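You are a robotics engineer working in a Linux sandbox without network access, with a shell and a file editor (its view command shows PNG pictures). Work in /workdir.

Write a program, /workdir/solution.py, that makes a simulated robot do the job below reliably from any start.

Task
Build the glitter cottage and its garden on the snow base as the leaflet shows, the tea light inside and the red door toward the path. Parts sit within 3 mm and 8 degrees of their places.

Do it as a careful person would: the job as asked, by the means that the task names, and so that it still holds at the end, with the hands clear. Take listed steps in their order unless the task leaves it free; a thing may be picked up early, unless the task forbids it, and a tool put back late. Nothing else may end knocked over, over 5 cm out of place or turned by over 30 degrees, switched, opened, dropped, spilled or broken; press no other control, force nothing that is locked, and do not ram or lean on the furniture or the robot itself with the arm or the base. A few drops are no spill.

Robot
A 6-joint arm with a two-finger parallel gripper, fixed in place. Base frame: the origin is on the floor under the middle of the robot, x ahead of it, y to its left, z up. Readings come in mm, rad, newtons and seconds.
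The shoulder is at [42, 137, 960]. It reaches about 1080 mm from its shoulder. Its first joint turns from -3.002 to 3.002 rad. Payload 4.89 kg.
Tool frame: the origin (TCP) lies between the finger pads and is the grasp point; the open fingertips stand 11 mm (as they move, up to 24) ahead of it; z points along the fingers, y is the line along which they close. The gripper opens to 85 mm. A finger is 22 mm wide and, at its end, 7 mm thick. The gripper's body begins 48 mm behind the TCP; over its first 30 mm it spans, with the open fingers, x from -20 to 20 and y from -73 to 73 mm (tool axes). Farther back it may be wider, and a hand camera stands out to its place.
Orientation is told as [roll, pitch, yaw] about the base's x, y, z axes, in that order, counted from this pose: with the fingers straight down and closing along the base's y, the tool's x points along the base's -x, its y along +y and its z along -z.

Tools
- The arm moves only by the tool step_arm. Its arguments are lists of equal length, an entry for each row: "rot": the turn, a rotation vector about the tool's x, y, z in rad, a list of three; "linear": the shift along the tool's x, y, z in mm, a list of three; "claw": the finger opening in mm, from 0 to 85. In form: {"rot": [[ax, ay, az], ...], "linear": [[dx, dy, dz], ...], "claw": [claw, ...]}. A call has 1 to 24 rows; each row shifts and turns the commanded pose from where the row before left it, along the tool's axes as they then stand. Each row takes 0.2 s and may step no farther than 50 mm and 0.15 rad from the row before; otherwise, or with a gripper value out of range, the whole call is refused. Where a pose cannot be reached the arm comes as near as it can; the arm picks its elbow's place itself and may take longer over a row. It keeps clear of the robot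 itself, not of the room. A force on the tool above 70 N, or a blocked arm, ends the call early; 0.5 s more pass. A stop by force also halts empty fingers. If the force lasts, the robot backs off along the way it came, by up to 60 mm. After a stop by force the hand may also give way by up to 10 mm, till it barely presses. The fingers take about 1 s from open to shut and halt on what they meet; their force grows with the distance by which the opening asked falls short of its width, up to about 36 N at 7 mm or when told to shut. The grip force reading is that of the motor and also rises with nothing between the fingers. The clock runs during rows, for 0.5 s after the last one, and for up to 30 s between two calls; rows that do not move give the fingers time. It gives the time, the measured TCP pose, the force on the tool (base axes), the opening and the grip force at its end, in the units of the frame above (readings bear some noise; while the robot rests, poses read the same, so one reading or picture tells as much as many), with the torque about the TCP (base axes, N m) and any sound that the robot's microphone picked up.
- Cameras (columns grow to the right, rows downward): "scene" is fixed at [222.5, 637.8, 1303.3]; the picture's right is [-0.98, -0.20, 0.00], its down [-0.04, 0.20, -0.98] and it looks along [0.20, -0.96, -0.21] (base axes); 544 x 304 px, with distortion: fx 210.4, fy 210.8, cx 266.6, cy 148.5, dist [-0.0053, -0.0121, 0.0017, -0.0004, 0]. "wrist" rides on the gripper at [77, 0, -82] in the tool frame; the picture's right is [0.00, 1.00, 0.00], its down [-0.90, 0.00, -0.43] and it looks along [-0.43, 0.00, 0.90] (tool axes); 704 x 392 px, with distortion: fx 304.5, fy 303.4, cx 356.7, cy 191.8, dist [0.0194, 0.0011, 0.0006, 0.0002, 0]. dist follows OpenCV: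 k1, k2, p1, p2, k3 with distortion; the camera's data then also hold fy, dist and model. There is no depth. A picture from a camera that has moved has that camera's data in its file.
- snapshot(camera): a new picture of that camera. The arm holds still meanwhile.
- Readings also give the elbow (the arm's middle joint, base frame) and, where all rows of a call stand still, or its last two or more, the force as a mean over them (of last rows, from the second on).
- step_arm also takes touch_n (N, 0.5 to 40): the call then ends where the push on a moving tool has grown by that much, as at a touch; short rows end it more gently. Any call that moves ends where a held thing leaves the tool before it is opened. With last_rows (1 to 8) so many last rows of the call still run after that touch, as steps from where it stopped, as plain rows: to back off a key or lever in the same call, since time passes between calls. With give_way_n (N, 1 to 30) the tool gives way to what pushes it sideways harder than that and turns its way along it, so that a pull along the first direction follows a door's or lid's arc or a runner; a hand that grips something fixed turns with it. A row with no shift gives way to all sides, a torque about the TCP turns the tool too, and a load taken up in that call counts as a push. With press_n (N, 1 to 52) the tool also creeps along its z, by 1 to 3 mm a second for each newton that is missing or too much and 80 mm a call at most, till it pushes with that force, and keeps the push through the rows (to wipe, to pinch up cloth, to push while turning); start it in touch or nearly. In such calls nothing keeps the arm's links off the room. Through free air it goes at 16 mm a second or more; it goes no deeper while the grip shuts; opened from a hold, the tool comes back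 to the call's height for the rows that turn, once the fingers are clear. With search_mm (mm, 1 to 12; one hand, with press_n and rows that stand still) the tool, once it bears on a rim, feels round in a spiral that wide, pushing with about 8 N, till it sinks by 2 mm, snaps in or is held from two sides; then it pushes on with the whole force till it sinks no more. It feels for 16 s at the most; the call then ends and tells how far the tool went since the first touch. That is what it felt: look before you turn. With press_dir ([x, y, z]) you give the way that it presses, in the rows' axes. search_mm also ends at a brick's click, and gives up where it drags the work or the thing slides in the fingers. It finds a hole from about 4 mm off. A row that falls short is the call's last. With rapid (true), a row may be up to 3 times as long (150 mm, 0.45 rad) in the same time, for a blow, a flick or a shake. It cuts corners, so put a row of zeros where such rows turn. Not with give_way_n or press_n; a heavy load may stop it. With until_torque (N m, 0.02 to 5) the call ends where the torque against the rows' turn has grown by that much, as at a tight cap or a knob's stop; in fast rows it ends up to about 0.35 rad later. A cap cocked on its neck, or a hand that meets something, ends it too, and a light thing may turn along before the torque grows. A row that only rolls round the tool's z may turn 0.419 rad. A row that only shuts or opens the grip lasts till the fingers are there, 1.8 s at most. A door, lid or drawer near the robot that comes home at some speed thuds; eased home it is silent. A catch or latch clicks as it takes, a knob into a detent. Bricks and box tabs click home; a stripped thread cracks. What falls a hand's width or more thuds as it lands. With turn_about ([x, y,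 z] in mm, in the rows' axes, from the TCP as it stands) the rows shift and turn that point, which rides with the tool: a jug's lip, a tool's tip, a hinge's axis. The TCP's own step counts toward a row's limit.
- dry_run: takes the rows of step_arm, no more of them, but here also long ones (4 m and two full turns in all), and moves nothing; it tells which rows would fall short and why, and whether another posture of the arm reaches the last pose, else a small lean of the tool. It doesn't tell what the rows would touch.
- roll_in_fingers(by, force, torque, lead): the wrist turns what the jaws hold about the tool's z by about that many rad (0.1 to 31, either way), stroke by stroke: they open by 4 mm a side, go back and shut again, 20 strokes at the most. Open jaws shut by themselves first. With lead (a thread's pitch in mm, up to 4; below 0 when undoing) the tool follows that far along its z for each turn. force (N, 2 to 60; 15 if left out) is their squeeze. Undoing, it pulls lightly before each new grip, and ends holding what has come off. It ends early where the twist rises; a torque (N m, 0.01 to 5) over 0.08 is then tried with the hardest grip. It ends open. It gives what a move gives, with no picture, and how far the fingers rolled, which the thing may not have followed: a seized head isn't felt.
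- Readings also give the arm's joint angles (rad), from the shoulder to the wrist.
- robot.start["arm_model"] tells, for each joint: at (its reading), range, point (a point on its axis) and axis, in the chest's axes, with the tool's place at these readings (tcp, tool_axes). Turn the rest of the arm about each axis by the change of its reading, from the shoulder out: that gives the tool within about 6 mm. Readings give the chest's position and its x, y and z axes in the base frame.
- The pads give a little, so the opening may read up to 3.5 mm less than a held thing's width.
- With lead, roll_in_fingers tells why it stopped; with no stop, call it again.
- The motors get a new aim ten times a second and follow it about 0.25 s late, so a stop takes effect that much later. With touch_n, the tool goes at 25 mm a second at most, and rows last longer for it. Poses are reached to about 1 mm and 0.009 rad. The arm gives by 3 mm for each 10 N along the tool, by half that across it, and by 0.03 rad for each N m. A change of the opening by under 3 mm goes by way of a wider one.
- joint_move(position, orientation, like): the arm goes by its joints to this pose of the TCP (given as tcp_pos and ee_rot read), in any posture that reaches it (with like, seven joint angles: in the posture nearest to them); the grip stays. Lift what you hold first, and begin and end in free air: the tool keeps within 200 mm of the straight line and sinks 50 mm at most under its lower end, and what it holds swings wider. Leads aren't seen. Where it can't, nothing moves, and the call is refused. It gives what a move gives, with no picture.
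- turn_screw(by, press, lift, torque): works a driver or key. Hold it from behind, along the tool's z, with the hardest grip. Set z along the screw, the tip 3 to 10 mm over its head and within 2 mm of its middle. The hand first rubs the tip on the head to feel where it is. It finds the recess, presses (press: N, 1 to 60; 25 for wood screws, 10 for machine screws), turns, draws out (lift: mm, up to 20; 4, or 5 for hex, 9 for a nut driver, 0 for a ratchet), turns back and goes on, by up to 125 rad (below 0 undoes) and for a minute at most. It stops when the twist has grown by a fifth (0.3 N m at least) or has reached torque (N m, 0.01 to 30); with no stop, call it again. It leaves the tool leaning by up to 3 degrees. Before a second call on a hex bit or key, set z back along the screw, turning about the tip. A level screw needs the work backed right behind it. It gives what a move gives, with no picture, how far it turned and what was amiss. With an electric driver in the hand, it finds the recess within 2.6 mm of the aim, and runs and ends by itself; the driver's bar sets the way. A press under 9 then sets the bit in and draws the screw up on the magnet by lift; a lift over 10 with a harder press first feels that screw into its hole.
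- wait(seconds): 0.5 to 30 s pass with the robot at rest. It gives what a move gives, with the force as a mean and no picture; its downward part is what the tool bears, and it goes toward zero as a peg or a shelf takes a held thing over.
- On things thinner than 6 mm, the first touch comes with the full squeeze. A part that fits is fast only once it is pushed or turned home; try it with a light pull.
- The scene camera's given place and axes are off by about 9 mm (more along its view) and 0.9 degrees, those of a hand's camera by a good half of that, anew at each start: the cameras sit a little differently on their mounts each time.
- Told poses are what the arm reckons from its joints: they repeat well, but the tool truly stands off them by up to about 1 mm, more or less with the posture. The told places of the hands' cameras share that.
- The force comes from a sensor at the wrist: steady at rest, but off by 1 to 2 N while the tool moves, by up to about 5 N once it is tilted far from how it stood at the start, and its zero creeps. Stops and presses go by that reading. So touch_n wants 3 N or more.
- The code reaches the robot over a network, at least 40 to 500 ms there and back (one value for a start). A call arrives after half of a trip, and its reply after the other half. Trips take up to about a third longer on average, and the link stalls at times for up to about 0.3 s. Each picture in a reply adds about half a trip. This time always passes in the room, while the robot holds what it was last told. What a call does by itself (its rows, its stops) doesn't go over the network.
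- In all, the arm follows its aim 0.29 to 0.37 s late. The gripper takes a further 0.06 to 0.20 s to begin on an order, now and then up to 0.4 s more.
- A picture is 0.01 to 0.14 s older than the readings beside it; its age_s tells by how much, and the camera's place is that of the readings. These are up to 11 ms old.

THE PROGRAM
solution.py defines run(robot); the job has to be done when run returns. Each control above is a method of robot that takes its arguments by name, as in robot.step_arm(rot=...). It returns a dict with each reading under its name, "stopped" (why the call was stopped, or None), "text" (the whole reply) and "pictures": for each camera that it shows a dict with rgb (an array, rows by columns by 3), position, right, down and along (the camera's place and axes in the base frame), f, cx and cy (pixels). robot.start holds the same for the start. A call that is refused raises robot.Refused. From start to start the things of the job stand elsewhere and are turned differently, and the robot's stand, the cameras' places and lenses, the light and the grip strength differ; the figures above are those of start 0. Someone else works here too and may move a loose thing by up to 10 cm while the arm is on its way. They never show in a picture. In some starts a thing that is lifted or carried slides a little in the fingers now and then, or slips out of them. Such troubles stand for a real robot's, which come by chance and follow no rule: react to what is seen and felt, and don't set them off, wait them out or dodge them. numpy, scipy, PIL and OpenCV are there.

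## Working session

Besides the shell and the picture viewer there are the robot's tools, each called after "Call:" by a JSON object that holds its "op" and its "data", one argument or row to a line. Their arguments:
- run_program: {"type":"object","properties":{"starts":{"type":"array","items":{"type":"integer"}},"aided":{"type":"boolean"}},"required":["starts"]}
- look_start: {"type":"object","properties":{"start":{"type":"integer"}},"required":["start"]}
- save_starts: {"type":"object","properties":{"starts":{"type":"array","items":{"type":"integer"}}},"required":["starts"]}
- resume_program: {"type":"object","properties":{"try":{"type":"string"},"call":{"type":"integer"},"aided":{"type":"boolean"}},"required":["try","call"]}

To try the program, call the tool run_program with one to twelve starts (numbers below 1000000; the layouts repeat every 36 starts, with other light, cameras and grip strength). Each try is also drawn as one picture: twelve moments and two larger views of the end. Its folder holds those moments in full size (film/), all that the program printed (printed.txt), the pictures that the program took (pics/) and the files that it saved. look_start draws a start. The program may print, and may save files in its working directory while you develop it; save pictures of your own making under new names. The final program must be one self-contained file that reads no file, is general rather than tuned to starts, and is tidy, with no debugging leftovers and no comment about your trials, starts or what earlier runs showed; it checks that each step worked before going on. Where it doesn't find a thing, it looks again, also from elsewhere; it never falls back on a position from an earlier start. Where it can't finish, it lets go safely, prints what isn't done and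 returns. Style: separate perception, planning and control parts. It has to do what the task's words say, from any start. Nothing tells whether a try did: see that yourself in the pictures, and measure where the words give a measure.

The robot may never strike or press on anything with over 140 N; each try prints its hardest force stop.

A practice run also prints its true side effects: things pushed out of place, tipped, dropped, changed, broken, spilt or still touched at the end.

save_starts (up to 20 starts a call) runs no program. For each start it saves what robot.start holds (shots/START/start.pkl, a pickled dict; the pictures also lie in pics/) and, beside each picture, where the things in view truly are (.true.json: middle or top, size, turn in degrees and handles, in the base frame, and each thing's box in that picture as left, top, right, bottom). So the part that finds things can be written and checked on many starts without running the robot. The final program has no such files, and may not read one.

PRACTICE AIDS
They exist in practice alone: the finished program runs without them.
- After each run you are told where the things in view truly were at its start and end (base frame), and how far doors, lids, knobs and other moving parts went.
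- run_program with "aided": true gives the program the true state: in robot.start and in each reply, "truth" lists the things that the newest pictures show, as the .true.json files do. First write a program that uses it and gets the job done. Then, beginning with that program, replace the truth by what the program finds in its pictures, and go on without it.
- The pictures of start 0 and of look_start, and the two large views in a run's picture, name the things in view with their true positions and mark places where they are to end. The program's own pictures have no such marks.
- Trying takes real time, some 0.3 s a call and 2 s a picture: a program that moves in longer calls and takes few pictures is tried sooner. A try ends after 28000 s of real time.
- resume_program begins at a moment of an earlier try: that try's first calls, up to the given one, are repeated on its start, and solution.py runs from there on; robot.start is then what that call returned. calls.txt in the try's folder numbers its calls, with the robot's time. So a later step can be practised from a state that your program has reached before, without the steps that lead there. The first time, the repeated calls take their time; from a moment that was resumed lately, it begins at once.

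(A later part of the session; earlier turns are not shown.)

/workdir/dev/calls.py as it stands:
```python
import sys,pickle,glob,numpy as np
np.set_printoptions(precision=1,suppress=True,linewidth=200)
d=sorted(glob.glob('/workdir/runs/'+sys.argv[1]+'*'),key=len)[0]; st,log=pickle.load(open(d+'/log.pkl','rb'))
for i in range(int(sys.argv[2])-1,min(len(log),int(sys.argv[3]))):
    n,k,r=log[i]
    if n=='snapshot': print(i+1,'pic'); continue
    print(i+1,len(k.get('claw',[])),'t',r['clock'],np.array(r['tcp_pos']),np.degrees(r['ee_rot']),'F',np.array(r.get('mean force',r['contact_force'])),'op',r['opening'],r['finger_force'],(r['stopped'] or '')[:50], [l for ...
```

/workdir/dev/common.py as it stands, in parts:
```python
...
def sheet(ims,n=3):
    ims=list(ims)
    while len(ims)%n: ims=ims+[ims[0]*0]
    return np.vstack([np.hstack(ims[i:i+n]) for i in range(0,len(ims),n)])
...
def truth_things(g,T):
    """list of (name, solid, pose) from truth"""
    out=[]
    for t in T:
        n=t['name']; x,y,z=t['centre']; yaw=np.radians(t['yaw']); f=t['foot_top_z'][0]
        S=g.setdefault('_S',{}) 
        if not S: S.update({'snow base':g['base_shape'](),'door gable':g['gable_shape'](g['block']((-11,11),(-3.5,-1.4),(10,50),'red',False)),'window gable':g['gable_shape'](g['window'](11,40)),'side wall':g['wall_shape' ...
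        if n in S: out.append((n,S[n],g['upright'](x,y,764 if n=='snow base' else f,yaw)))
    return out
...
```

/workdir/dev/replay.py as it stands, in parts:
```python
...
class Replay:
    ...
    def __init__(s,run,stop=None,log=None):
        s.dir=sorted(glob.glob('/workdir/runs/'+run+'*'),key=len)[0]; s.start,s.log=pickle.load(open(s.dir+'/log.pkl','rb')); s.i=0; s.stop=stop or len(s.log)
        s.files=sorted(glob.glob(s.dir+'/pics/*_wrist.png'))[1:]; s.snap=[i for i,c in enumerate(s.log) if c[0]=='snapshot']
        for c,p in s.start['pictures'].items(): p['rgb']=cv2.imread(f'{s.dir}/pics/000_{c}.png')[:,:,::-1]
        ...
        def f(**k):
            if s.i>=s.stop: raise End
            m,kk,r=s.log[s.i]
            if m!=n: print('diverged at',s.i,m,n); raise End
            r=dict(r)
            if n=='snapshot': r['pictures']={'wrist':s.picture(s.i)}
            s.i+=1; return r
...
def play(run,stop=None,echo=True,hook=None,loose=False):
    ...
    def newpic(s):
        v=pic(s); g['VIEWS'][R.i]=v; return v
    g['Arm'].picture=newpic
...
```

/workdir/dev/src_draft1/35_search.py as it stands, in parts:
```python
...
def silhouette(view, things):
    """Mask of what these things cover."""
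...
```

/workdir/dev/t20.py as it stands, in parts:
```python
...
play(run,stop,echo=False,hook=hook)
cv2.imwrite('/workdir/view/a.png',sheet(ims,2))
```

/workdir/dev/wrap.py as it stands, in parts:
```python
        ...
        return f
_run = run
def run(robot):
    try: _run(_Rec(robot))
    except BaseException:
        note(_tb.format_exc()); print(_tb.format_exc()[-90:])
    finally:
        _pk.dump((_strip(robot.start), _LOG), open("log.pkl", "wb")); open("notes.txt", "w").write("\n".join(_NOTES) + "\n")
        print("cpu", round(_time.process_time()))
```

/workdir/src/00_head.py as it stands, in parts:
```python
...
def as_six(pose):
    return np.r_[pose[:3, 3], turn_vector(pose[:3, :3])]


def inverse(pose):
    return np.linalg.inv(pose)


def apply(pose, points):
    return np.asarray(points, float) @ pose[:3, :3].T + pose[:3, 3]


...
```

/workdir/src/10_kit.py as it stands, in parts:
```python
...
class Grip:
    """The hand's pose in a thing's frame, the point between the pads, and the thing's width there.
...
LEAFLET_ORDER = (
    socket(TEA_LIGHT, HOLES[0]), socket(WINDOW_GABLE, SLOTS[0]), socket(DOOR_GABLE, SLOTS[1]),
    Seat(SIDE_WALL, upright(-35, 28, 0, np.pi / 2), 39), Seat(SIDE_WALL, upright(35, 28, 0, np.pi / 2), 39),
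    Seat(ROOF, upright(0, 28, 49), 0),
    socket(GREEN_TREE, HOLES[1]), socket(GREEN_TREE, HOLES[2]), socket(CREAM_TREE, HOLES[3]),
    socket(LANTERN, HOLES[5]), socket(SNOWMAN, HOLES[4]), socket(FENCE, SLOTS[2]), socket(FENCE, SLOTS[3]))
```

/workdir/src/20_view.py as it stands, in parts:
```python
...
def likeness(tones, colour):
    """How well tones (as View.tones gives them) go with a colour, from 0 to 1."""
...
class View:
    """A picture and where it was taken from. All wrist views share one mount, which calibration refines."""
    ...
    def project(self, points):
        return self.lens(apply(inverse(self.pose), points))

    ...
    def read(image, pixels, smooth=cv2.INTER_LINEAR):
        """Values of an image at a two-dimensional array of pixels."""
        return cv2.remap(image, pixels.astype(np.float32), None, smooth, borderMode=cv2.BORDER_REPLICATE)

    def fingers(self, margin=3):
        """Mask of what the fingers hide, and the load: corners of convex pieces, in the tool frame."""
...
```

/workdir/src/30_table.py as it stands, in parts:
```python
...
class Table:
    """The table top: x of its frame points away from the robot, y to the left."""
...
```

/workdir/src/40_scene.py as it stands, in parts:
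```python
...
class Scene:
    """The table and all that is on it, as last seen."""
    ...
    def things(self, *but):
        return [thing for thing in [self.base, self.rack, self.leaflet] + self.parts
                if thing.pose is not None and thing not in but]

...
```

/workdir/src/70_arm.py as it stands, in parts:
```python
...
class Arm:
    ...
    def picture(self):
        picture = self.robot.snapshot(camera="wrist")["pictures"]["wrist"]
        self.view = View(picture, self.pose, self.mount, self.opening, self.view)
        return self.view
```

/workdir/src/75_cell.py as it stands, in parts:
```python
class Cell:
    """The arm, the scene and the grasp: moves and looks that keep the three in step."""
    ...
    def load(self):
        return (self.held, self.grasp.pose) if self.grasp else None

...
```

```bash
cd /workdir; python dev/calls.py 017_start16 157 176; python - <<'EOF'
import pickle,numpy as np
st,log=pickle.load(open('/workdir/runs/017_start16/log.pkl','rb'))
for rng,nm in(((158,176),'window gable'),((476,496),'snowy roof')):
  for i in range(*rng):
    n,k,r=log[i]
    if n=='snapshot':
        T=r['truth']; T=T['things'] if isinstance(T,dict) else T
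        print(i+1,[(t['centre'],t['yaw'],t['tilt']) for t in T if t['name']==nm], r['pictures']['wrist']['position'])
EOF
python dev/calls.py 017_start16 474 485
```

```text
157 pic
158 23 t 389.4 [1001.4  226.7  889.4] [  0.1 -39.7  76.7] F [ 1.3 -1.   0.7] op 15.7 0.0  []
159 pic
160 2 t 390.8 [1002.1  226.3  891.5] [  0.1 -39.6  77.2] F [ 1.2 -0.9 -0.1] op 21.5 0.0  []
161 4 t 392.3 [1001.7  226.4  891.6] [  0.1 -39.7  77.2] F [ 1.5 -1.1 -0.1] op 21.5 0.0  []
162 7 t 395.0 [1001.2  226.3  846.1] [  0.2 -39.7  77.2] F [ 1.  -0.9  0.2] op 21.5 0.0  []
163 pic
164 3 t 396.9 [1001.3  226.3  846.2] [  0.2 -39.7  77.1] F [ 1.2 -0.9  0.2] op 2.9 21.1  []
165 pic
166 6 t 399.1 [1001.6  226.2  867.8] [  0.1 -39.6  77.2] F [ 1.1 -0.9 -0.6] op 2.9 21.3  []
167 pic
168 24 t 405.0 [949.5 144.7 973. ] [ 0.7 -5.9  4.7] F [ 0.9 -0.1 -0.2] op 2.9 20.9  []
169 24 t 410.5 [968.   76.3 907.9] [ -1.3 -41.9 -75.2] F [-0.7  1.1  0.6] op 2.9 21.2  []
170 2 t 411.6 [968.   76.2 888.3] [ -1.4 -41.9 -75.1] F [-0.4  1.2  0.1] op 2.9 21.0  []
171 pic
172 4 t 413.4 [970.8  73.7 874.4] [ -0.1 -42.5 -76.1] F [ 1.  -5.3 24.2] op 3.2 21.4  []
173 7 t 415.5 [970.8  75.6 900.3] [ -0.9 -41.6 -75.5] F [-1.   1.2 -0.8] op 3.2 21.2  []
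174 24 t 421.0 [ 853.7  112.3 1084.1] [-9.  -1.6 -5.9] F [ 0.9 -0.5 -0.5] op 2.9 21.1  []
175 8 t 423.3 [ 831.9  127.6 1116.8] [ 0.2  0.8 13. ] F [ 0.8 -0.6 -0.6] op 2.9 20.7  []
176 pic
159 [([1001.0, 233.0, 805.0], -103.0, 2)] [975.3 118.8 901.5]
163 [([1001.0, 233.0, 805.0], -103.0, 2)] [976.  118.1 858.2]
165 [([1003.0, 233.0, 805.0], -103.0, 0)] [975.9 118.1 858.2]
167 [([1003.0, 234.0, 806.0], -103.0, 0)] [976.2 118.1 879.9]
171 [([970.0, 66.0, 827.0], 104.0, 3)] [940.7 185.1 895.9]
176 [([798.0, 119.0, 1066.0], -167.0, 43)] [ 757.5  110.6 1197.4]
479 [([1036.0, -307.0, 785.0], 155.0, 0)] [ 925.4 -255.4  830.6]
481 [([1036.0, -307.0, 785.0], 155.0, 0)] [ 925.7 -254.3  830.8]
483 [([1036.0, -307.0, 785.0], 155.0, 0)] [ 925.9 -254.3  852.4]
485 [([801.0, 119.0, 1068.0], -167.0, 41)] [ 755.9  109.8 1198. ]
487 [([822.0, -15.0, 1077.0], 177.0, 39)] [ 771.5  -11.7 1205.1]
489 [([830.0, -136.0, 1047.0], 152.0, 40)] [ 787.5 -113.6 1176.3]
491 [([885.0, -151.0, 1027.0], 151.0, 33)] [ 828.5 -118.7 1149. ]
494 [([850.0, 73.0, 794.0], 180.0, 5)] [724.8  73.7 861.1]
496 [([704.0, 131.0, 1074.0], -174.0, 24)] [ 628.3  125.1 1192.3]
474 pic
475 2 t 1087.0 [1026.4 -302.7  864.4] [  0.2 -39.8 -25.1] F [1.2 0.8 1.5] op 30.7 0.1  []
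476 7 t 1089.6 [1026.9 -302.9  821.9] [  0.2 -39.8 -25.1] F [0.8 1.  1.3] op 30.7 0.1  []
477 14 t 1092.7 [1026.7 -302.6  816.5] [  0.2 -39.8 -25.1] F [0.  0.8 1.4] op 30.7 0.2 stopped in row 12: the force on the tool changed b []
478 3 t 1094.0 [1026.9 -302.4  818.9] [  0.2 -39.8 -25.1] F [0.7 0.9 0.7] op 30.7 0.0  []
479 pic
480 3 t 1096.1 [1026.9 -302.4  818.9] [  0.2 -39.8 -25.6] F [0.5 0.8 0.5] op 18.0 18.6  []
481 pic
482 6 t 1098.3 [1026.9 -302.4  840.8] [  0.2 -39.8 -25.6] F [0.6 0.9 0.7] op 18.0 18.7  []
483 pic
484 23 t 1104.0 [ 830.3  126.5 1117.1] [-0.1  0.9 13. ] F [-0.1 -0.7 -0.2] op 18.0 18.0  []
485 pic
```

```bash
cd /workdir/dev; cat > pics.py <<'EOF'
"""python pics.py RUN n n n ... -> view/a.png of these snapshots"""
import sys; from replay import *
from common import sheet
R=Replay(sys.argv[1]); ims=[]
for n in sys.argv[2:]:
    im=R.picture(int(n)-1)['rgb'][:,:,::-1].copy(); cv2.putText(im,n,(5,20),0,.7,(0,0,255),2); ims.append(im)
cv2.imwrite('/workdir/view/a.png',sheet(ims,2))
EOF
python pics.py 017_start16 165 167 171 176 481 483
```

```text
(no output)
```

View /workdir/view/a.png

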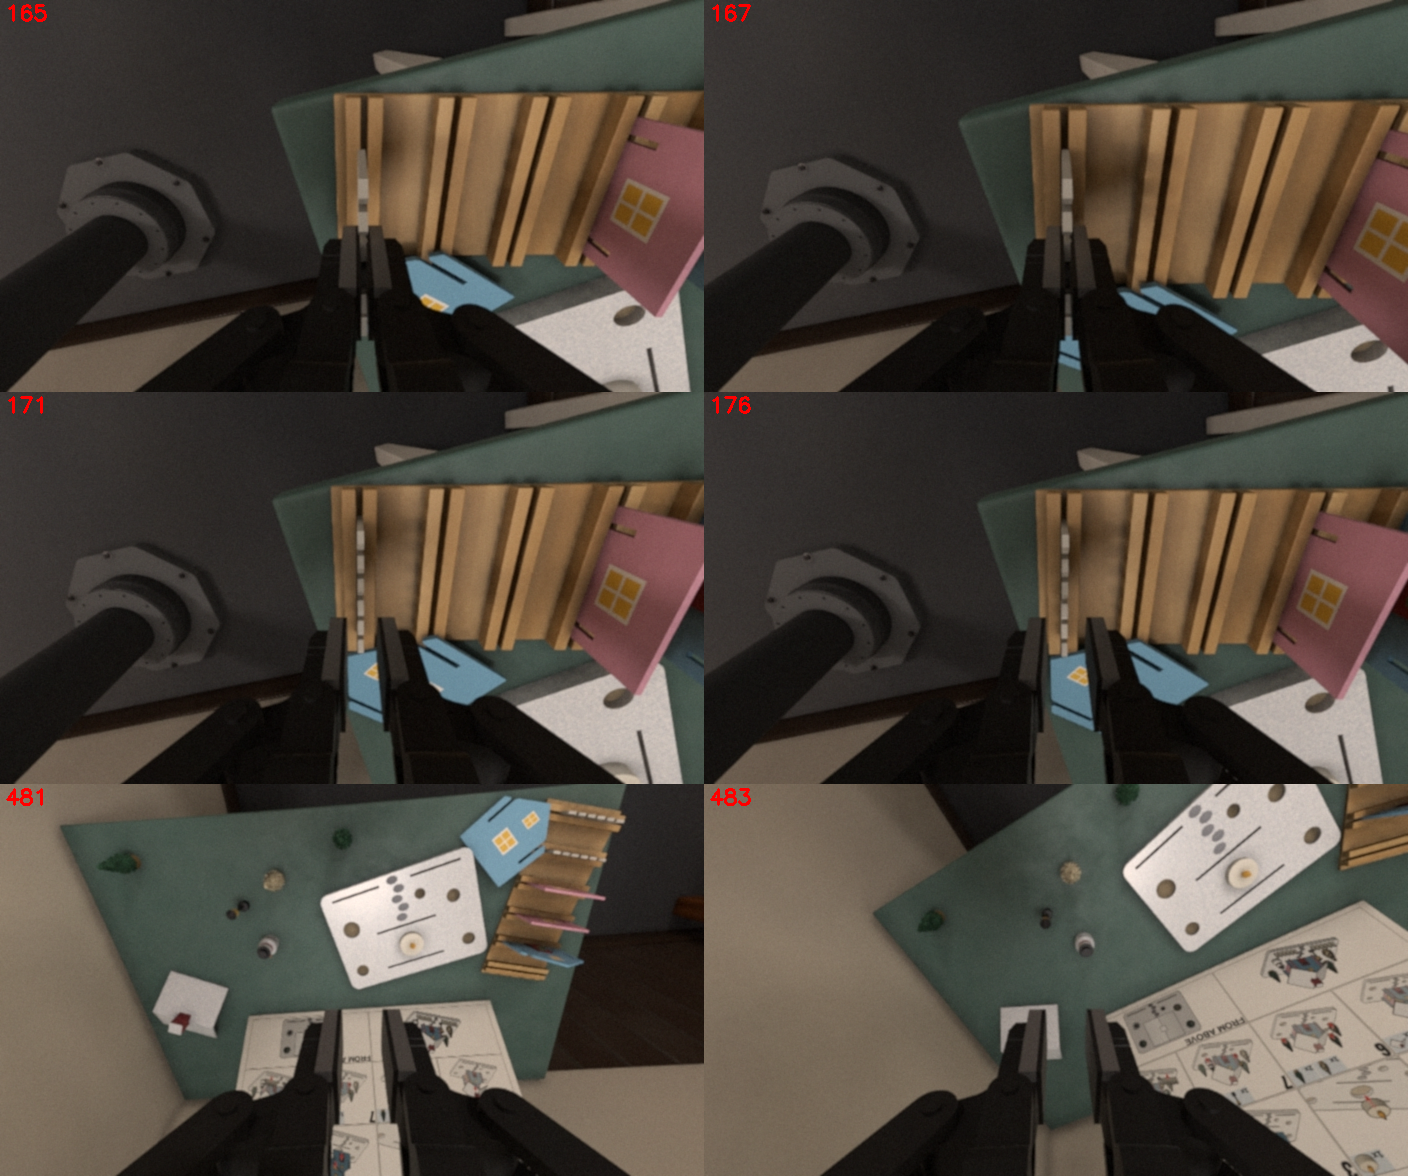

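```bash
cd /workdir/dev; sed -i "s|s.files=sorted(glob.glob(s.dir+'/pics/\*_wrist.png'))\[1:\]|s.files=sorted(glob.glob(s.dir+'/pics/*_wrist.png'),key=lambda f:int(os.path.basename(f).split('_')[0]))[1:]|" replay.py; grep -c "key=lambda f" replay.py; ls ../runs/017_start16/pics | wc -l; python pics.py 017_start16 165 167 171 176 481 483
```

```text
1
838
```

View /workdir/view/a.png

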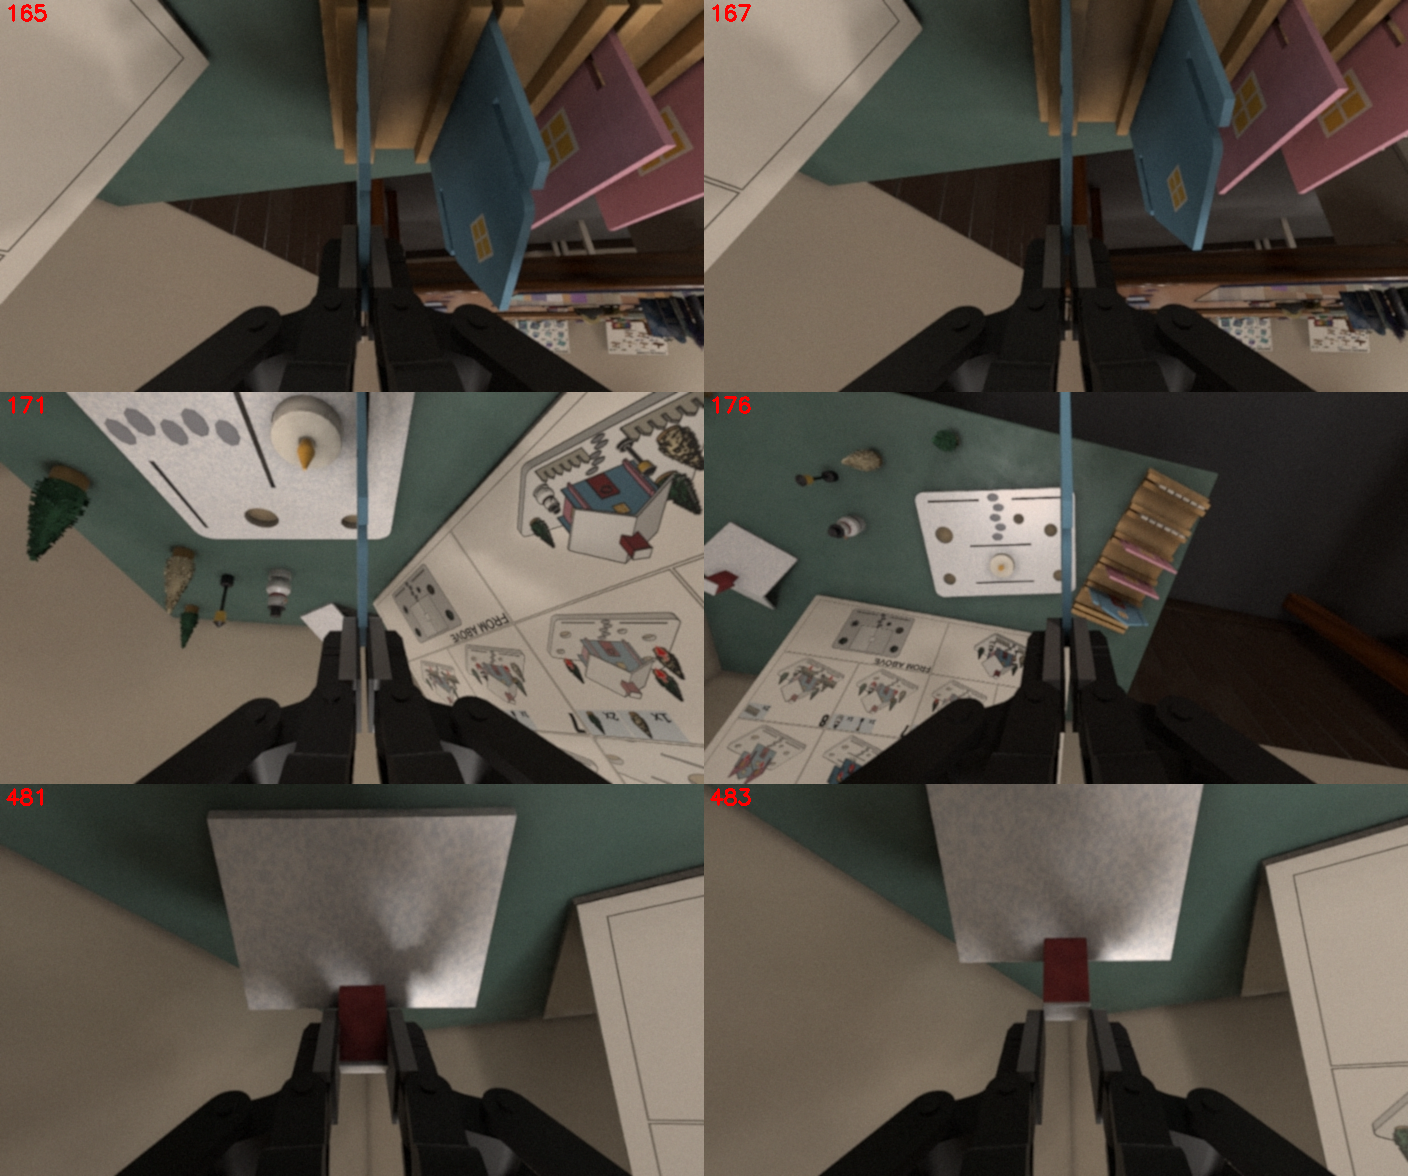

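```bash
cd /workdir/dev; rm -rf src_017; cp -r ../src src_017; python - <<'EOF'
s=open('wrap.py').read()
s=s.replace('''_run = run
''','''_STATES = {}
def _state(c):
    sc = c.scene; big = [sc.base, sc.rack, sc.leaflet]; g = c.grasp; t = sc.table
    return dict(mount=c.arm.mount.copy(), hand=c.arm.pose, opening=c.arm.opening, grey=c.arm.view.grey, gain=c.arm.view.gain,
                table=t and (t.pose, t.half, t.walled_side, t.wall_gaps), poses=[x.pose for x in big + sc.parts],
                holders=[big.index(p.holder) if p.holder else None for p in sc.parts],
                seats=[LEAFLET_ORDER.index(p.seat) if p.seat else None for p in sc.parts],
                grasp=g and dict(part=sc.parts.index(g.part), grip=dict(vars(g.grip)), pose=g.pose, anchor=g.anchor), by=[f.name for f in _tb.extract_stack()[-6:-2]])
_look = Cell.look
def _look_noted(c):
    v = _look(c); _STATES[len(_LOG)] = _state(c); return v
Cell.look = _look_noted
_run = run
''').replace('''open("notes.txt", "w")''','''_pk.dump(_STATES, open("states.pkl", "wb")); open("notes.txt", "w")''')
open('wrap.py','w').write(s)
EOF
cat > restate.py <<'EOF'
import sys,os
os.environ['OMP_NUM_THREADS']='1'
import replay,glob,pickle
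gl=glob.glob
replay.glob=type('G',(),{'glob':staticmethod(lambda p: gl(p.replace('/workdir/src/','/workdir/dev/src_017/')))})
for a in sys.argv[1:]:
    run,stop=a.split(':'); g=replay.play(run,int(stop),echo=False)
    pickle.dump(g['_STATES'],open(g['R'].dir+'/states.pkl','wb')); print(run,g['R'].i,flush=True)
EOF
export OMP_NUM_THREADS=1 OPENBLAS_NUM_THREADS=1; (python restate.py 017_start16:530 017_start3:380 017_start12:420 > /tmp/r1.txt 2>&1 &); (python restate.py 017_start24:370 017_start8:1000 > /tmp/r2.txt 2>&1 &) ; sed -n '/^\[136\]/,/^\[152\]/p' ../runs/017_start3/notes.txt | cut -c1-130 | head -40; python calls.py 017_start3 134 150
```

```text
134 pic
135 24 t 347.0 [730.7  80.5 910.6] [  0.    0.8 -94.9] F [ 0.   0.2 -0.2] op 2.8 31.1  []
136 2 t 348.2 [730.9  80.5 890.8] [  0.    0.8 -94.9] F [-0.5  0.3 -0.3] op 2.8 31.1  []
137 pic
138 4 t 350.3 [730.7  80.4 862. ] [  0.    0.8 -94.9] F [-0.2 -0.3  0.3] op 2.8 30.4  []
139 pic
140 2 t 352.0 [730.7  80.4 862. ] [  0.    0.8 -94.9] F [-0.1 -0.3  0.1] op 2.8 30.7  []
141 8 t 354.4 [731.1  80.8 861.4] [  0.    0.4 -94.9] F [-1.1  0.9  8.7] op 2.8 30.8  []
142 2 t 355.7 [731.3  80.7 861.5] [  0.    0.5 -94.9] F [-0.8 -0.1  5. ] op 2.8 30.6  []
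143 pic
144 4 t 357.7 [731.3  80.5 861.6] [  0.1   0.6 -94.9] F [ 0.1 -0.4  4. ] op 2.8 30.7  []
145 4 t 359.4 [730.8  79.8 861.6] [  0.2   0.9 -94.9] F [0.9 1.3 3.9] op 2.8 30.5  []
146 4 t 361.0 [730.6  79.9 861.5] [  0.2   0.8 -94.9] F [1.4 0.9 4. ] op 2.8 31.3  []
147 4 t 362.6 [730.2  81.2 859.3] [ -0.2   1.  -95. ] F [-1.   0.7 -0.3] op 2.8 30.8  []
148 4 t 364.3 [730.3  81.1 859.6] [  0.   1. -95.] F [0.8 0.3 0.2] op 2.8 30.6  []
149 4 t 365.9 [730.9  80.8 858.9] [  0.   1. -95.] F [0.7 0.4 0.2] op 2.8 30.4  []
150 pic
```

```bash
cd /workdir/dev; grep -E '^\[(13[4-9]|14[0-9]|15[01])\]' ../runs/017_start3/notes.txt | grep -v -E 'loose|rack \[|leaflet|base \[' | cut -c1-130; python - <<'EOF'
import pickle,numpy as np
st,log=pickle.load(open('/workdir/runs/017_start3/log.pkl','rb'))
for i in list(range(94,104))+list(range(133,152)):
    n,k,r=log[i]
    if n=='snapshot':
        T=r['truth']; T=T['things'] if isinstance(T,dict) else T
        print(i+1,[(t['centre'],t['yaw'],t['tilt']) for t in T if t['name'] in('door gable','slotted drying rack')])
EOF
python pics.py 017_start3 137 139 143 150
```

```text
[134]   plan door gable 0.33 1.00 3 [728.63  80.03 757.89]
[137]   refit rack (-0.58 1.83 -1.42 | 3 3 -4) 0.88 487.82
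[137]   held [ -0.53  -0.27   0.85   0.93 -15.59 -11.55] 0.96 0.97 slid 0.96 1.68
[139]   refit rack (0.19 -0.18 -0.04 | 2 1 -0) 0.85 441.28
[139]   held [ -0.52  -0.51   0.76   4.06 -16.26  -2.5 ] 0.99 0.98 slid 0.98 1.53
[139]    settled 0 [-0.09 -0.14]
[141]   entry [0. 0.] 9.75 [-0.93  1.21  8.62]
[141]   JAM
[143]   refit rack (-0.04 -0.09 0.14 | -0 -0 2) 0.86 449.69
[143]   held [ -0.51  -0.41   0.72   5.07 -16.75  -4.3 ] 0.99 0.98 slid 0.99 0.55
[149]    settled 6 [0.21 0.37]
[150]   refit rack (0.17 -0.47 0.04 | -3 1 4) 0.40 441.19
[151] TROUBLE the rack is not where it was
97 [([727.0, 81.0, 805.0], -96.0, 3), ([665.0, 87.0, 758.0], -96.0, 0)]
99 [([727.0, 81.0, 805.0], -96.0, 3), ([665.0, 87.0, 758.0], -96.0, 0)]
101 [([727.0, 81.0, 805.0], -96.0, 3), ([665.0, 87.0, 758.0], -96.0, 0)]
103 [([727.0, 81.0, 805.0], -96.0, 3)]
134 [([673.0, -344.0, 1043.0], -22.0, 7)]
137 [([730.0, 80.0, 845.0], -95.0, 1), ([664.0, 87.0, 758.0], -95.0, 0)]
139 [([730.0, 80.0, 817.0], -95.0, 1), ([664.0, 87.0, 758.0], -95.0, 0)]
143 [([730.0, 80.0, 816.0], -95.0, 0), ([664.0, 87.0, 758.0], -95.0, 0)]
150 [([730.0, 80.0, 814.0], -95.0, 0), ([666.0, 86.0, 758.0], -95.0, 0)]
```

View /workdir/view/a.png

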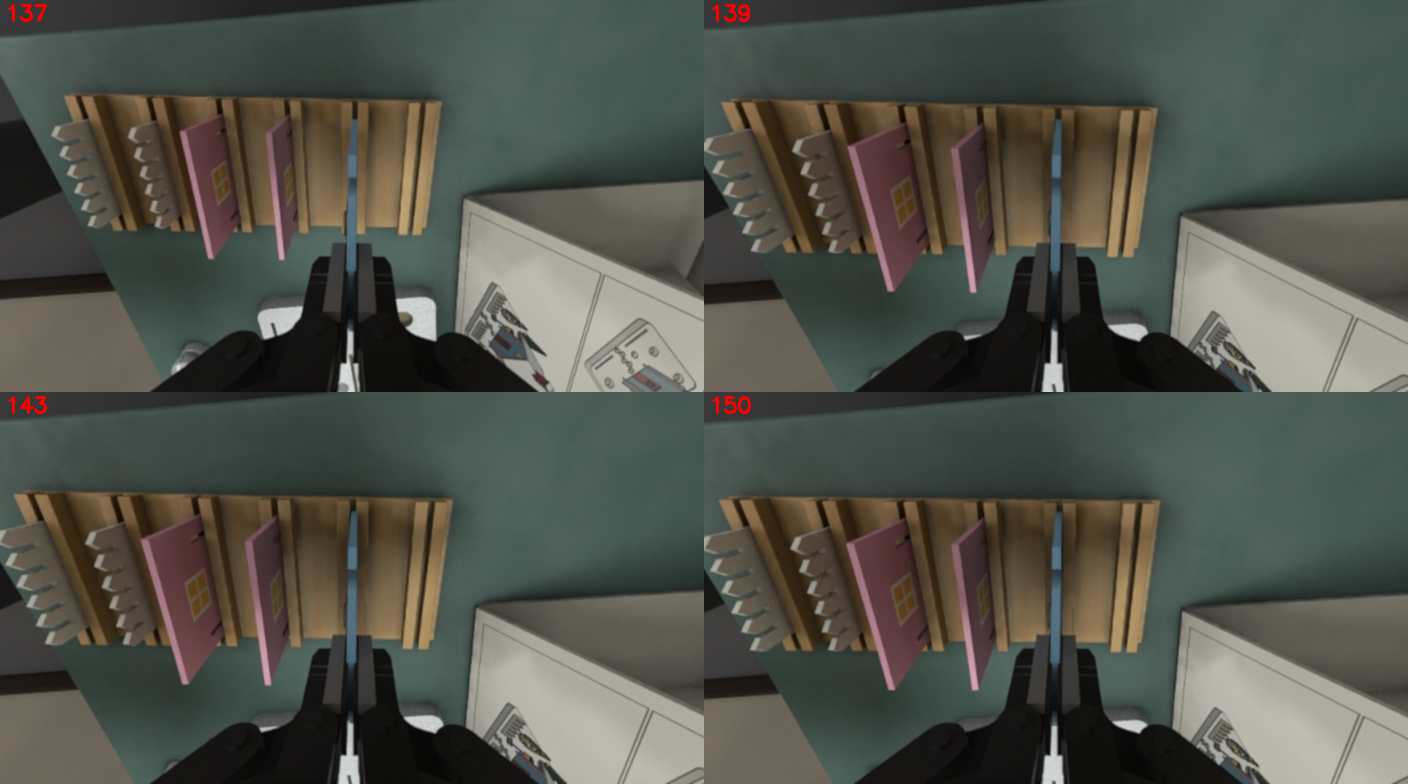

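```bash
cd /workdir/dev; cat > st.py <<'EOF'
"""rebuilds the scene, view and grasp at a logged picture"""
from common import *
from replay import Replay
load("0","1","2","3","4","5","6")
ECHO=False
def note(*a):
    if ECHO: print(*["%.2f"%x if isinstance(x,(float,np.floating)) else x for x in a])
def off(a,b):
    s=as_six(inverse(a)@b); return "(%.2f %.2f %.2f | %.0f %.0f %.0f)"%(*s[:3],*(1000*s[3:]))
class Log:
    def __init__(s,run): s.R=Replay(run); s.S=pickle.load(open(s.R.dir+'/states.pkl','rb')); s.run=run
    def truth(s,i):
        T=s.R.log[i-1][2].get('truth') or []; return T['things'] if isinstance(T,dict) else T
    def view(s,i):
        d=s.S[i]; b=type('B',(),dict(grey=d['grey'],gain=d['gain'])); return View(s.R.picture(i-1),d['hand'],d['mount'],d['opening'],b)
    def scene(s,i):
        d=s.S[i]; sc=Scene(); sc.table=d['table'] and Table(*d['table']); big=[sc.base,sc.rack,sc.leaflet]
        for t,p in zip(big+sc.parts,d['poses']): t.pose=p
        for p,h,k in zip(sc.parts,d['holders'],d['seats']): p.holder=None if h is None else big[h]; p.seat=None if k is None else LEAFLET_ORDER[k]
        return sc
    def held(s,i,sc):
        d=s.S[i]['grasp']; return d and (sc.parts[d['part']],Grip(**d['grip']),d['pose'])
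def bgr(v): return np.clip((v.light*v.gain*.17)**(1/2.2)*255,0,255).astype('u1')[:,:,::-1].copy()
def show(ims,n=2): cv2.imwrite('/workdir/view/a.png',sheet(ims,n))
EOF
sleep 420; cat /tmp/r1.txt /tmp/r2.txt
```

```text
Still running in the background as job /tmp/bash_jobs.1000/4c6ad602aa64 (pid 5563).
```

```bash
cat /tmp/r1.txt /tmp/r2.txt; ps aux | grep restate | head -3; free -m
```

```text
017_start16 530
/workdir/dev/src_017/80_job.py:35: RuntimeWarning: invalid value encountered in arccos
  note("  plan", transfer.part.name, transfer.cost, np.degrees(np.arccos(-transfer.grip.pose[2, 2])), transfer.grip.width,  #DBG
017_start24 370
agent     5591  3.6  0.0   4320   360 ?        S    18:17   0:03 grep restate
               total        used        free      shared  buff/cache   available
Mem:            3984        3892          85          13          36          85
Swap:              0           0           0Shell command timed out.
Tool interaction exceeded 880.0 seconds.
```

```bash

```

```text
(no output)
```

```bash
pkill -f restate.py; sleep 1; cd /workdir/dev; sed -i "s/v=pic(s); g\['VIEWS'\]\[R.i\]=v; return v/v=pic(s); g['VIEW']=v; return v/" replay.py; cat /tmp/r1.txt /tmp/r2.txt | grep 017_start; ls ../runs/017*/states.pkl; export OMP_NUM_THREADS=1 OPENBLAS_NUM_THREADS=1; (nohup python restate.py 017_start8:1000 017_start12:420 > /tmp/r2.txt 2>&1 &) ; ls st.py; free -m | head -2
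```

```text
017_start16 530
017_start24 370
../runs/017_start16/states.pkl
../runs/017_start24/states.pkl
st.py
               total        used        free      shared  buff/cache   available
Mem:            3984         287        3782          13          76        3696
```

```bash
cd /workdir/dev; cat > t21.py <<'EOF'
from st import *
ims=[]
for run,idx in (('017_start16',(49,87,76,113)),('017_start24',(61,152))):
    L=Log(run)
    for i in idx:
        v=L.view(i); sc=L.scene(i); im=bgr(v)
        m=silhouette(v,sc.things()).astype('u1'); c,_=cv2.findContours(m,cv2.RETR_LIST,cv2.CHAIN_APPROX_NONE); cv2.drawContours(im,c,-1,(0,0,255),1)
        b=likeness(cv2.blur(v.tones,(3,3)),'table')<.1; b=(b&(m==0)&~v.fingers(10)); im[b]=im[b]//2+np.uint8([100,0,100]); ims.append(im)
show(ims)
EOF
timeout 100 python t21.py
```

```text
(no output)
```

View /workdir/view/a.png

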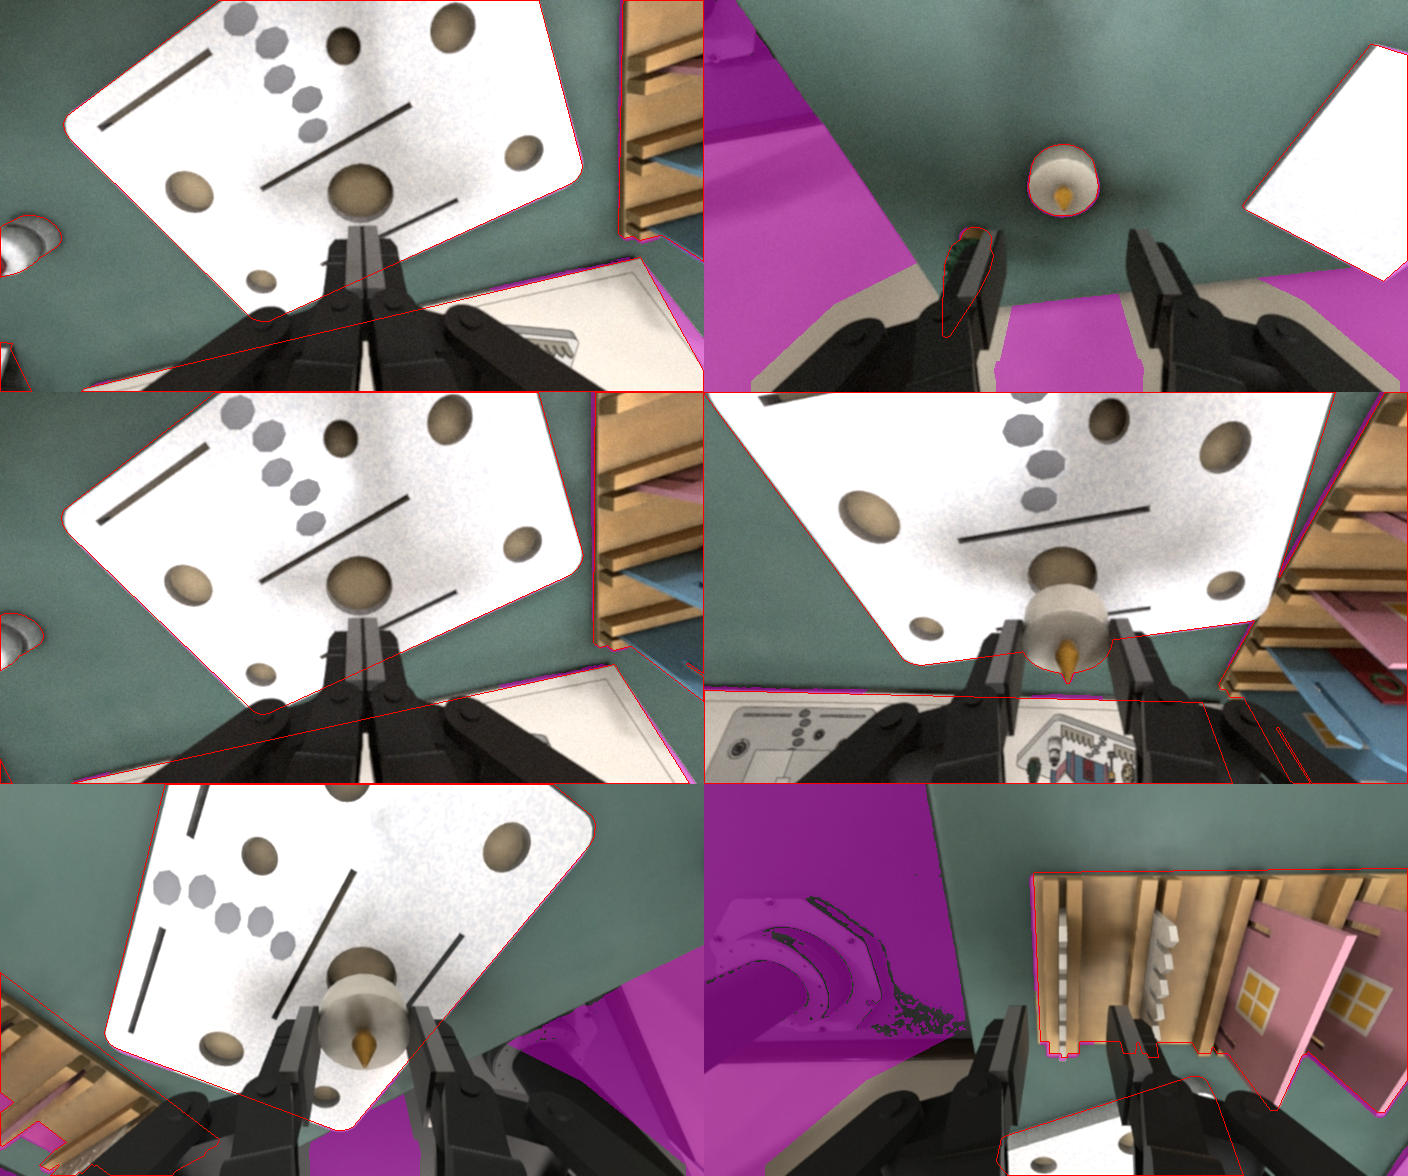

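```bash
cd /workdir/runs; for s in 6 8 12 16 24; do echo == $s; grep -E -A3 'slide grip' 017_start$s/notes.txt | grep -E 'slid|refit' | cut -c1-110; done; python ../dev/calls.py 017_start16 38 48
```

```text
== 6
[371]   slide grip 22.00 0.00 [ 0.64 -0.26  0.01]
[372]   slid 21.70 0.00 [ 1.3  0.5 -0.6]
[375]   refit snow base (2.22 6.93 0.05 | -1 -1 82) 0.99 521.84
[375]   plan slide rack (-9.25 -59.28 0.42 | -0 0 -140)
[395]   slide grip 17.80 21.00 [-0.13 -0.06  0.16]
[396]   slid 17.80 20.50 [ 0.2 -0.4  3.8]
[399]   refit rack (-0.95 -0.37 1.75 | 1 0 11) 0.82 288.18
== 8
[42]   slide grip 21.70 0.00 [-0.38 -0.49  0.49]
[43]   slid 22.00 0.10 [ 0.8 -0.8 -0.5]
[46]   refit snow base (-3.75 2.73 -0.12 | -2 -2 -68) 0.99 510.74
[150]   slide grip 17.90 23.20 [-0.26 -0.53  0.23]
[151]   slid 17.90 23.90 [-1.3 -0.9  2.8]
[154]   refit rack (-0.44 -0.24 0.53 | -0 2 1) 0.81 288.49
== 12
[88]   slide grip 18.00 29.00 [ 0.01 -0.24 -0.02]
[89]   slid 18.00 28.70 [0.9 0.2 0.2]
[92]   refit rack (-0.55 -0.40 -0.39 | 2 2 4) 0.77 287.65
== 16
[43]   slide grip 22.00 0.10 [ 0.52 -0.04  0.46]
[44]   slid 22.00 0.20 [ 2.8 -0.5  2.6]
[47]   refit snow base (-0.16 6.51 -0.01 | -4 1 -45) 0.99 447.08
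[47]   plan slide snow base (-3.14 -14.67 -0.05 | -0 -0 0)
[62]   slide grip 21.50 0.10 [ 0.15 -0.25  0.5 ]
[63]   slid 22.00 0.20 [ 2.2 -1.9  4. ]
[66]   refit snow base (-3.02 -2.57 0.73 | -2 1 28) 0.19 477.80
[81]   slide grip 21.50 0.00 [-0.02 -0.2   0.51]
[82]   slid 22.00 0.10 [ 1.7 -0.5  0.3]
[85]   refit snow base (0.54 0.73 0.04 | 1 -1 9) 0.99 485.32
[142]   slide grip 18.00 22.60 [ 0.37 -0.37  0.07]
[143]   slid 18.00 22.70 [-0.1 -0.9  0.5]
[146]   refit rack (0.29 0.06 0.87 | 1 0 6) 0.77 289.32
== 24
[33]   slide grip 22.10 0.20 [-0.38 -0.15 -0.14]
[34]   slid 22.10 0.10 [ 1.4 -0.1  0.6]
[37]   refit snow base (-2.91 -2.82 -0.38 | 1 -3 -15) 0.99 460.71
[172]   slide grip 18.00 25.60 [-0.09 -0.62 -0.07]
[173]   slid 18.00 26.00 [ 0.2 -0.5  0.8]
[176]   refit rack (-0.65 -0.14 -0.03 | 0 3 -2) 0.77 294.23
38 15 t 106.7 [976.2  29.7 833.5] [-0.3 -4.8  8.1] F [ 0.3 -0.1  1. ] op 0.0 20.6  []
39 pic
40 2 t 108.1 [975.9  30.9 833.2] [ 0.1 -4.4  8.1] F [1.2 0.  0.4] op 0.0 20.4  []
41 4 t 109.6 [976.5  30.4 833.2] [ 0.1 -4.4  8.1] F [0.2 0.1 0. ] op 0.0 20.2  []
42 8 t 112.5 [976.4  30.3 783.5] [ 0.1 -4.4  8.1] F [0.4 0.  0.4] op 0.0 20.6  []
43 3 t 114.2 [976.4  30.4 783.6] [ 0.1 -4.4  8.1] F [ 0.5 -0.   0.5] op 22.0 0.1  []
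44 8 t 116.5 [951.7  43.  784.6] [ 0.1 -4.8 15.1] F [ 2.8 -0.5  2.6] op 22.0 0.2  []
45 3 t 118.2 [951.5  43.  783.8] [ 0.1 -4.7 15.1] F [ 0.8 -0.3  1. ] op 0.0 21.0  []
46 8 t 120.5 [951.9  43.  833.3] [ 0.1 -4.7 15.1] F [ 0.   0.3 -0.3] op 0.0 21.1  []
47 pic
48 19 t 125.6 [960.1  44.4 834.2] [  0.    0.3 -17.3] F [ 0.4 -0.6  0.4] op 0.0 20.9  []
```

```bash
cd /workdir/dev; cat > t22.py <<'EOF'
from st import *
L=Log('017_start16'); ims=[]
for i in sorted(L.S):
    sc=L.scene(i); h=L.held(i,sc)
    if h and h[0].kind.flat and i in (165,167,171,176,188,253,258,267,310,312,318,320,329,331,334,342):
        v=L.view(i); p,g,pose=h; nm={'fence':'picket fence'}.get(p.name,p.name); T=[t for t in L.truth(i) if t['name']==nm]
        c=min((apply(inverse(v.hand),t['centre']) for t in T),key=norm); nom=apply(inverse(g.pose),p.solid.centre*[1,0,1])
        print(i,p.name,L.S[i]['by'][-2:],'true-nominal',c-nom,'est-nominal',apply(pose,p.solid.centre*[1,0,1])-nom)
        u=int(v.project(v.hand[:3,3])[0]); im=cv2.resize(bgr(v)[:,u-18:u+18],None,fx=3,fy=2.2,interpolation=cv2.INTER_CUBIC); cv2.putText(im,str(i),(2,20),0,.6,(0,0,255),2); ims.append(im)
show(ims,len(ims))
EOF
timeout 100 python t22.py
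```

```text
165 window gable ['transfer', 'pick'] true-nominal [-0.85 -0.27 -0.08] est-nominal [-0.09  0.   -0.11]
167 window gable ['transfer', 'pick'] true-nominal [11.43  0.26 16.48] est-nominal [-0.31 -0.01  0.03]
171 window gable ['transfer', 'put'] true-nominal [11.35  0.63 16.37] est-nominal [ 3.59 -0.01  0.85]
176 window gable ['persist', 'survey'] true-nominal [12.4  -0.96 15.09] est-nominal [ 3.3  -0.08  1.09]
188 window gable ['persist', 'survey'] true-nominal [10.8  -0.32 17.95] est-nominal [ 3.56 -0.02  1.08]
253 window gable ['transfer', 'put'] true-nominal [12.81 -0.48 24.45] est-nominal [ 3.52 -0.08  1.09]
258 window gable ['persist', 'survey'] true-nominal [15.3   1.12 19.74] est-nominal [ 3.46 -0.07  1.1 ]
267 window gable ['transfer', 'put'] true-nominal [15.78  0.25 19.86] est-nominal [ 3.46 -0.07  1.1 ]
318 side wall ['transfer', 'put'] true-nominal [ 0.36 -0.11 -0.84] est-nominal [ 0.25  0.36 -0.02]
320 side wall ['persist', 'survey'] true-nominal [ 0.31 -0.37  2.67] est-nominal [ 0.27  0.34 -0.03]
329 side wall ['transfer', 'put'] true-nominal [0.71 0.76 8.05] est-nominal [ 0.27  0.34 -0.03]
331 side wall ['insert', 'line_up'] true-nominal [1.09 0.74 8.87] est-nominal [ 2.89 -0.24  0.4 ]
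334 side wall ['insert', 'line_up'] true-nominal [0.53 0.6  8.86] est-nominal [ 2.82 -0.38  0.34]
342 side wall ['insert', 'line_up'] true-nominal [0.85 0.59 8.67] est-nominal [ 2.82 -0.38  0.34]
```

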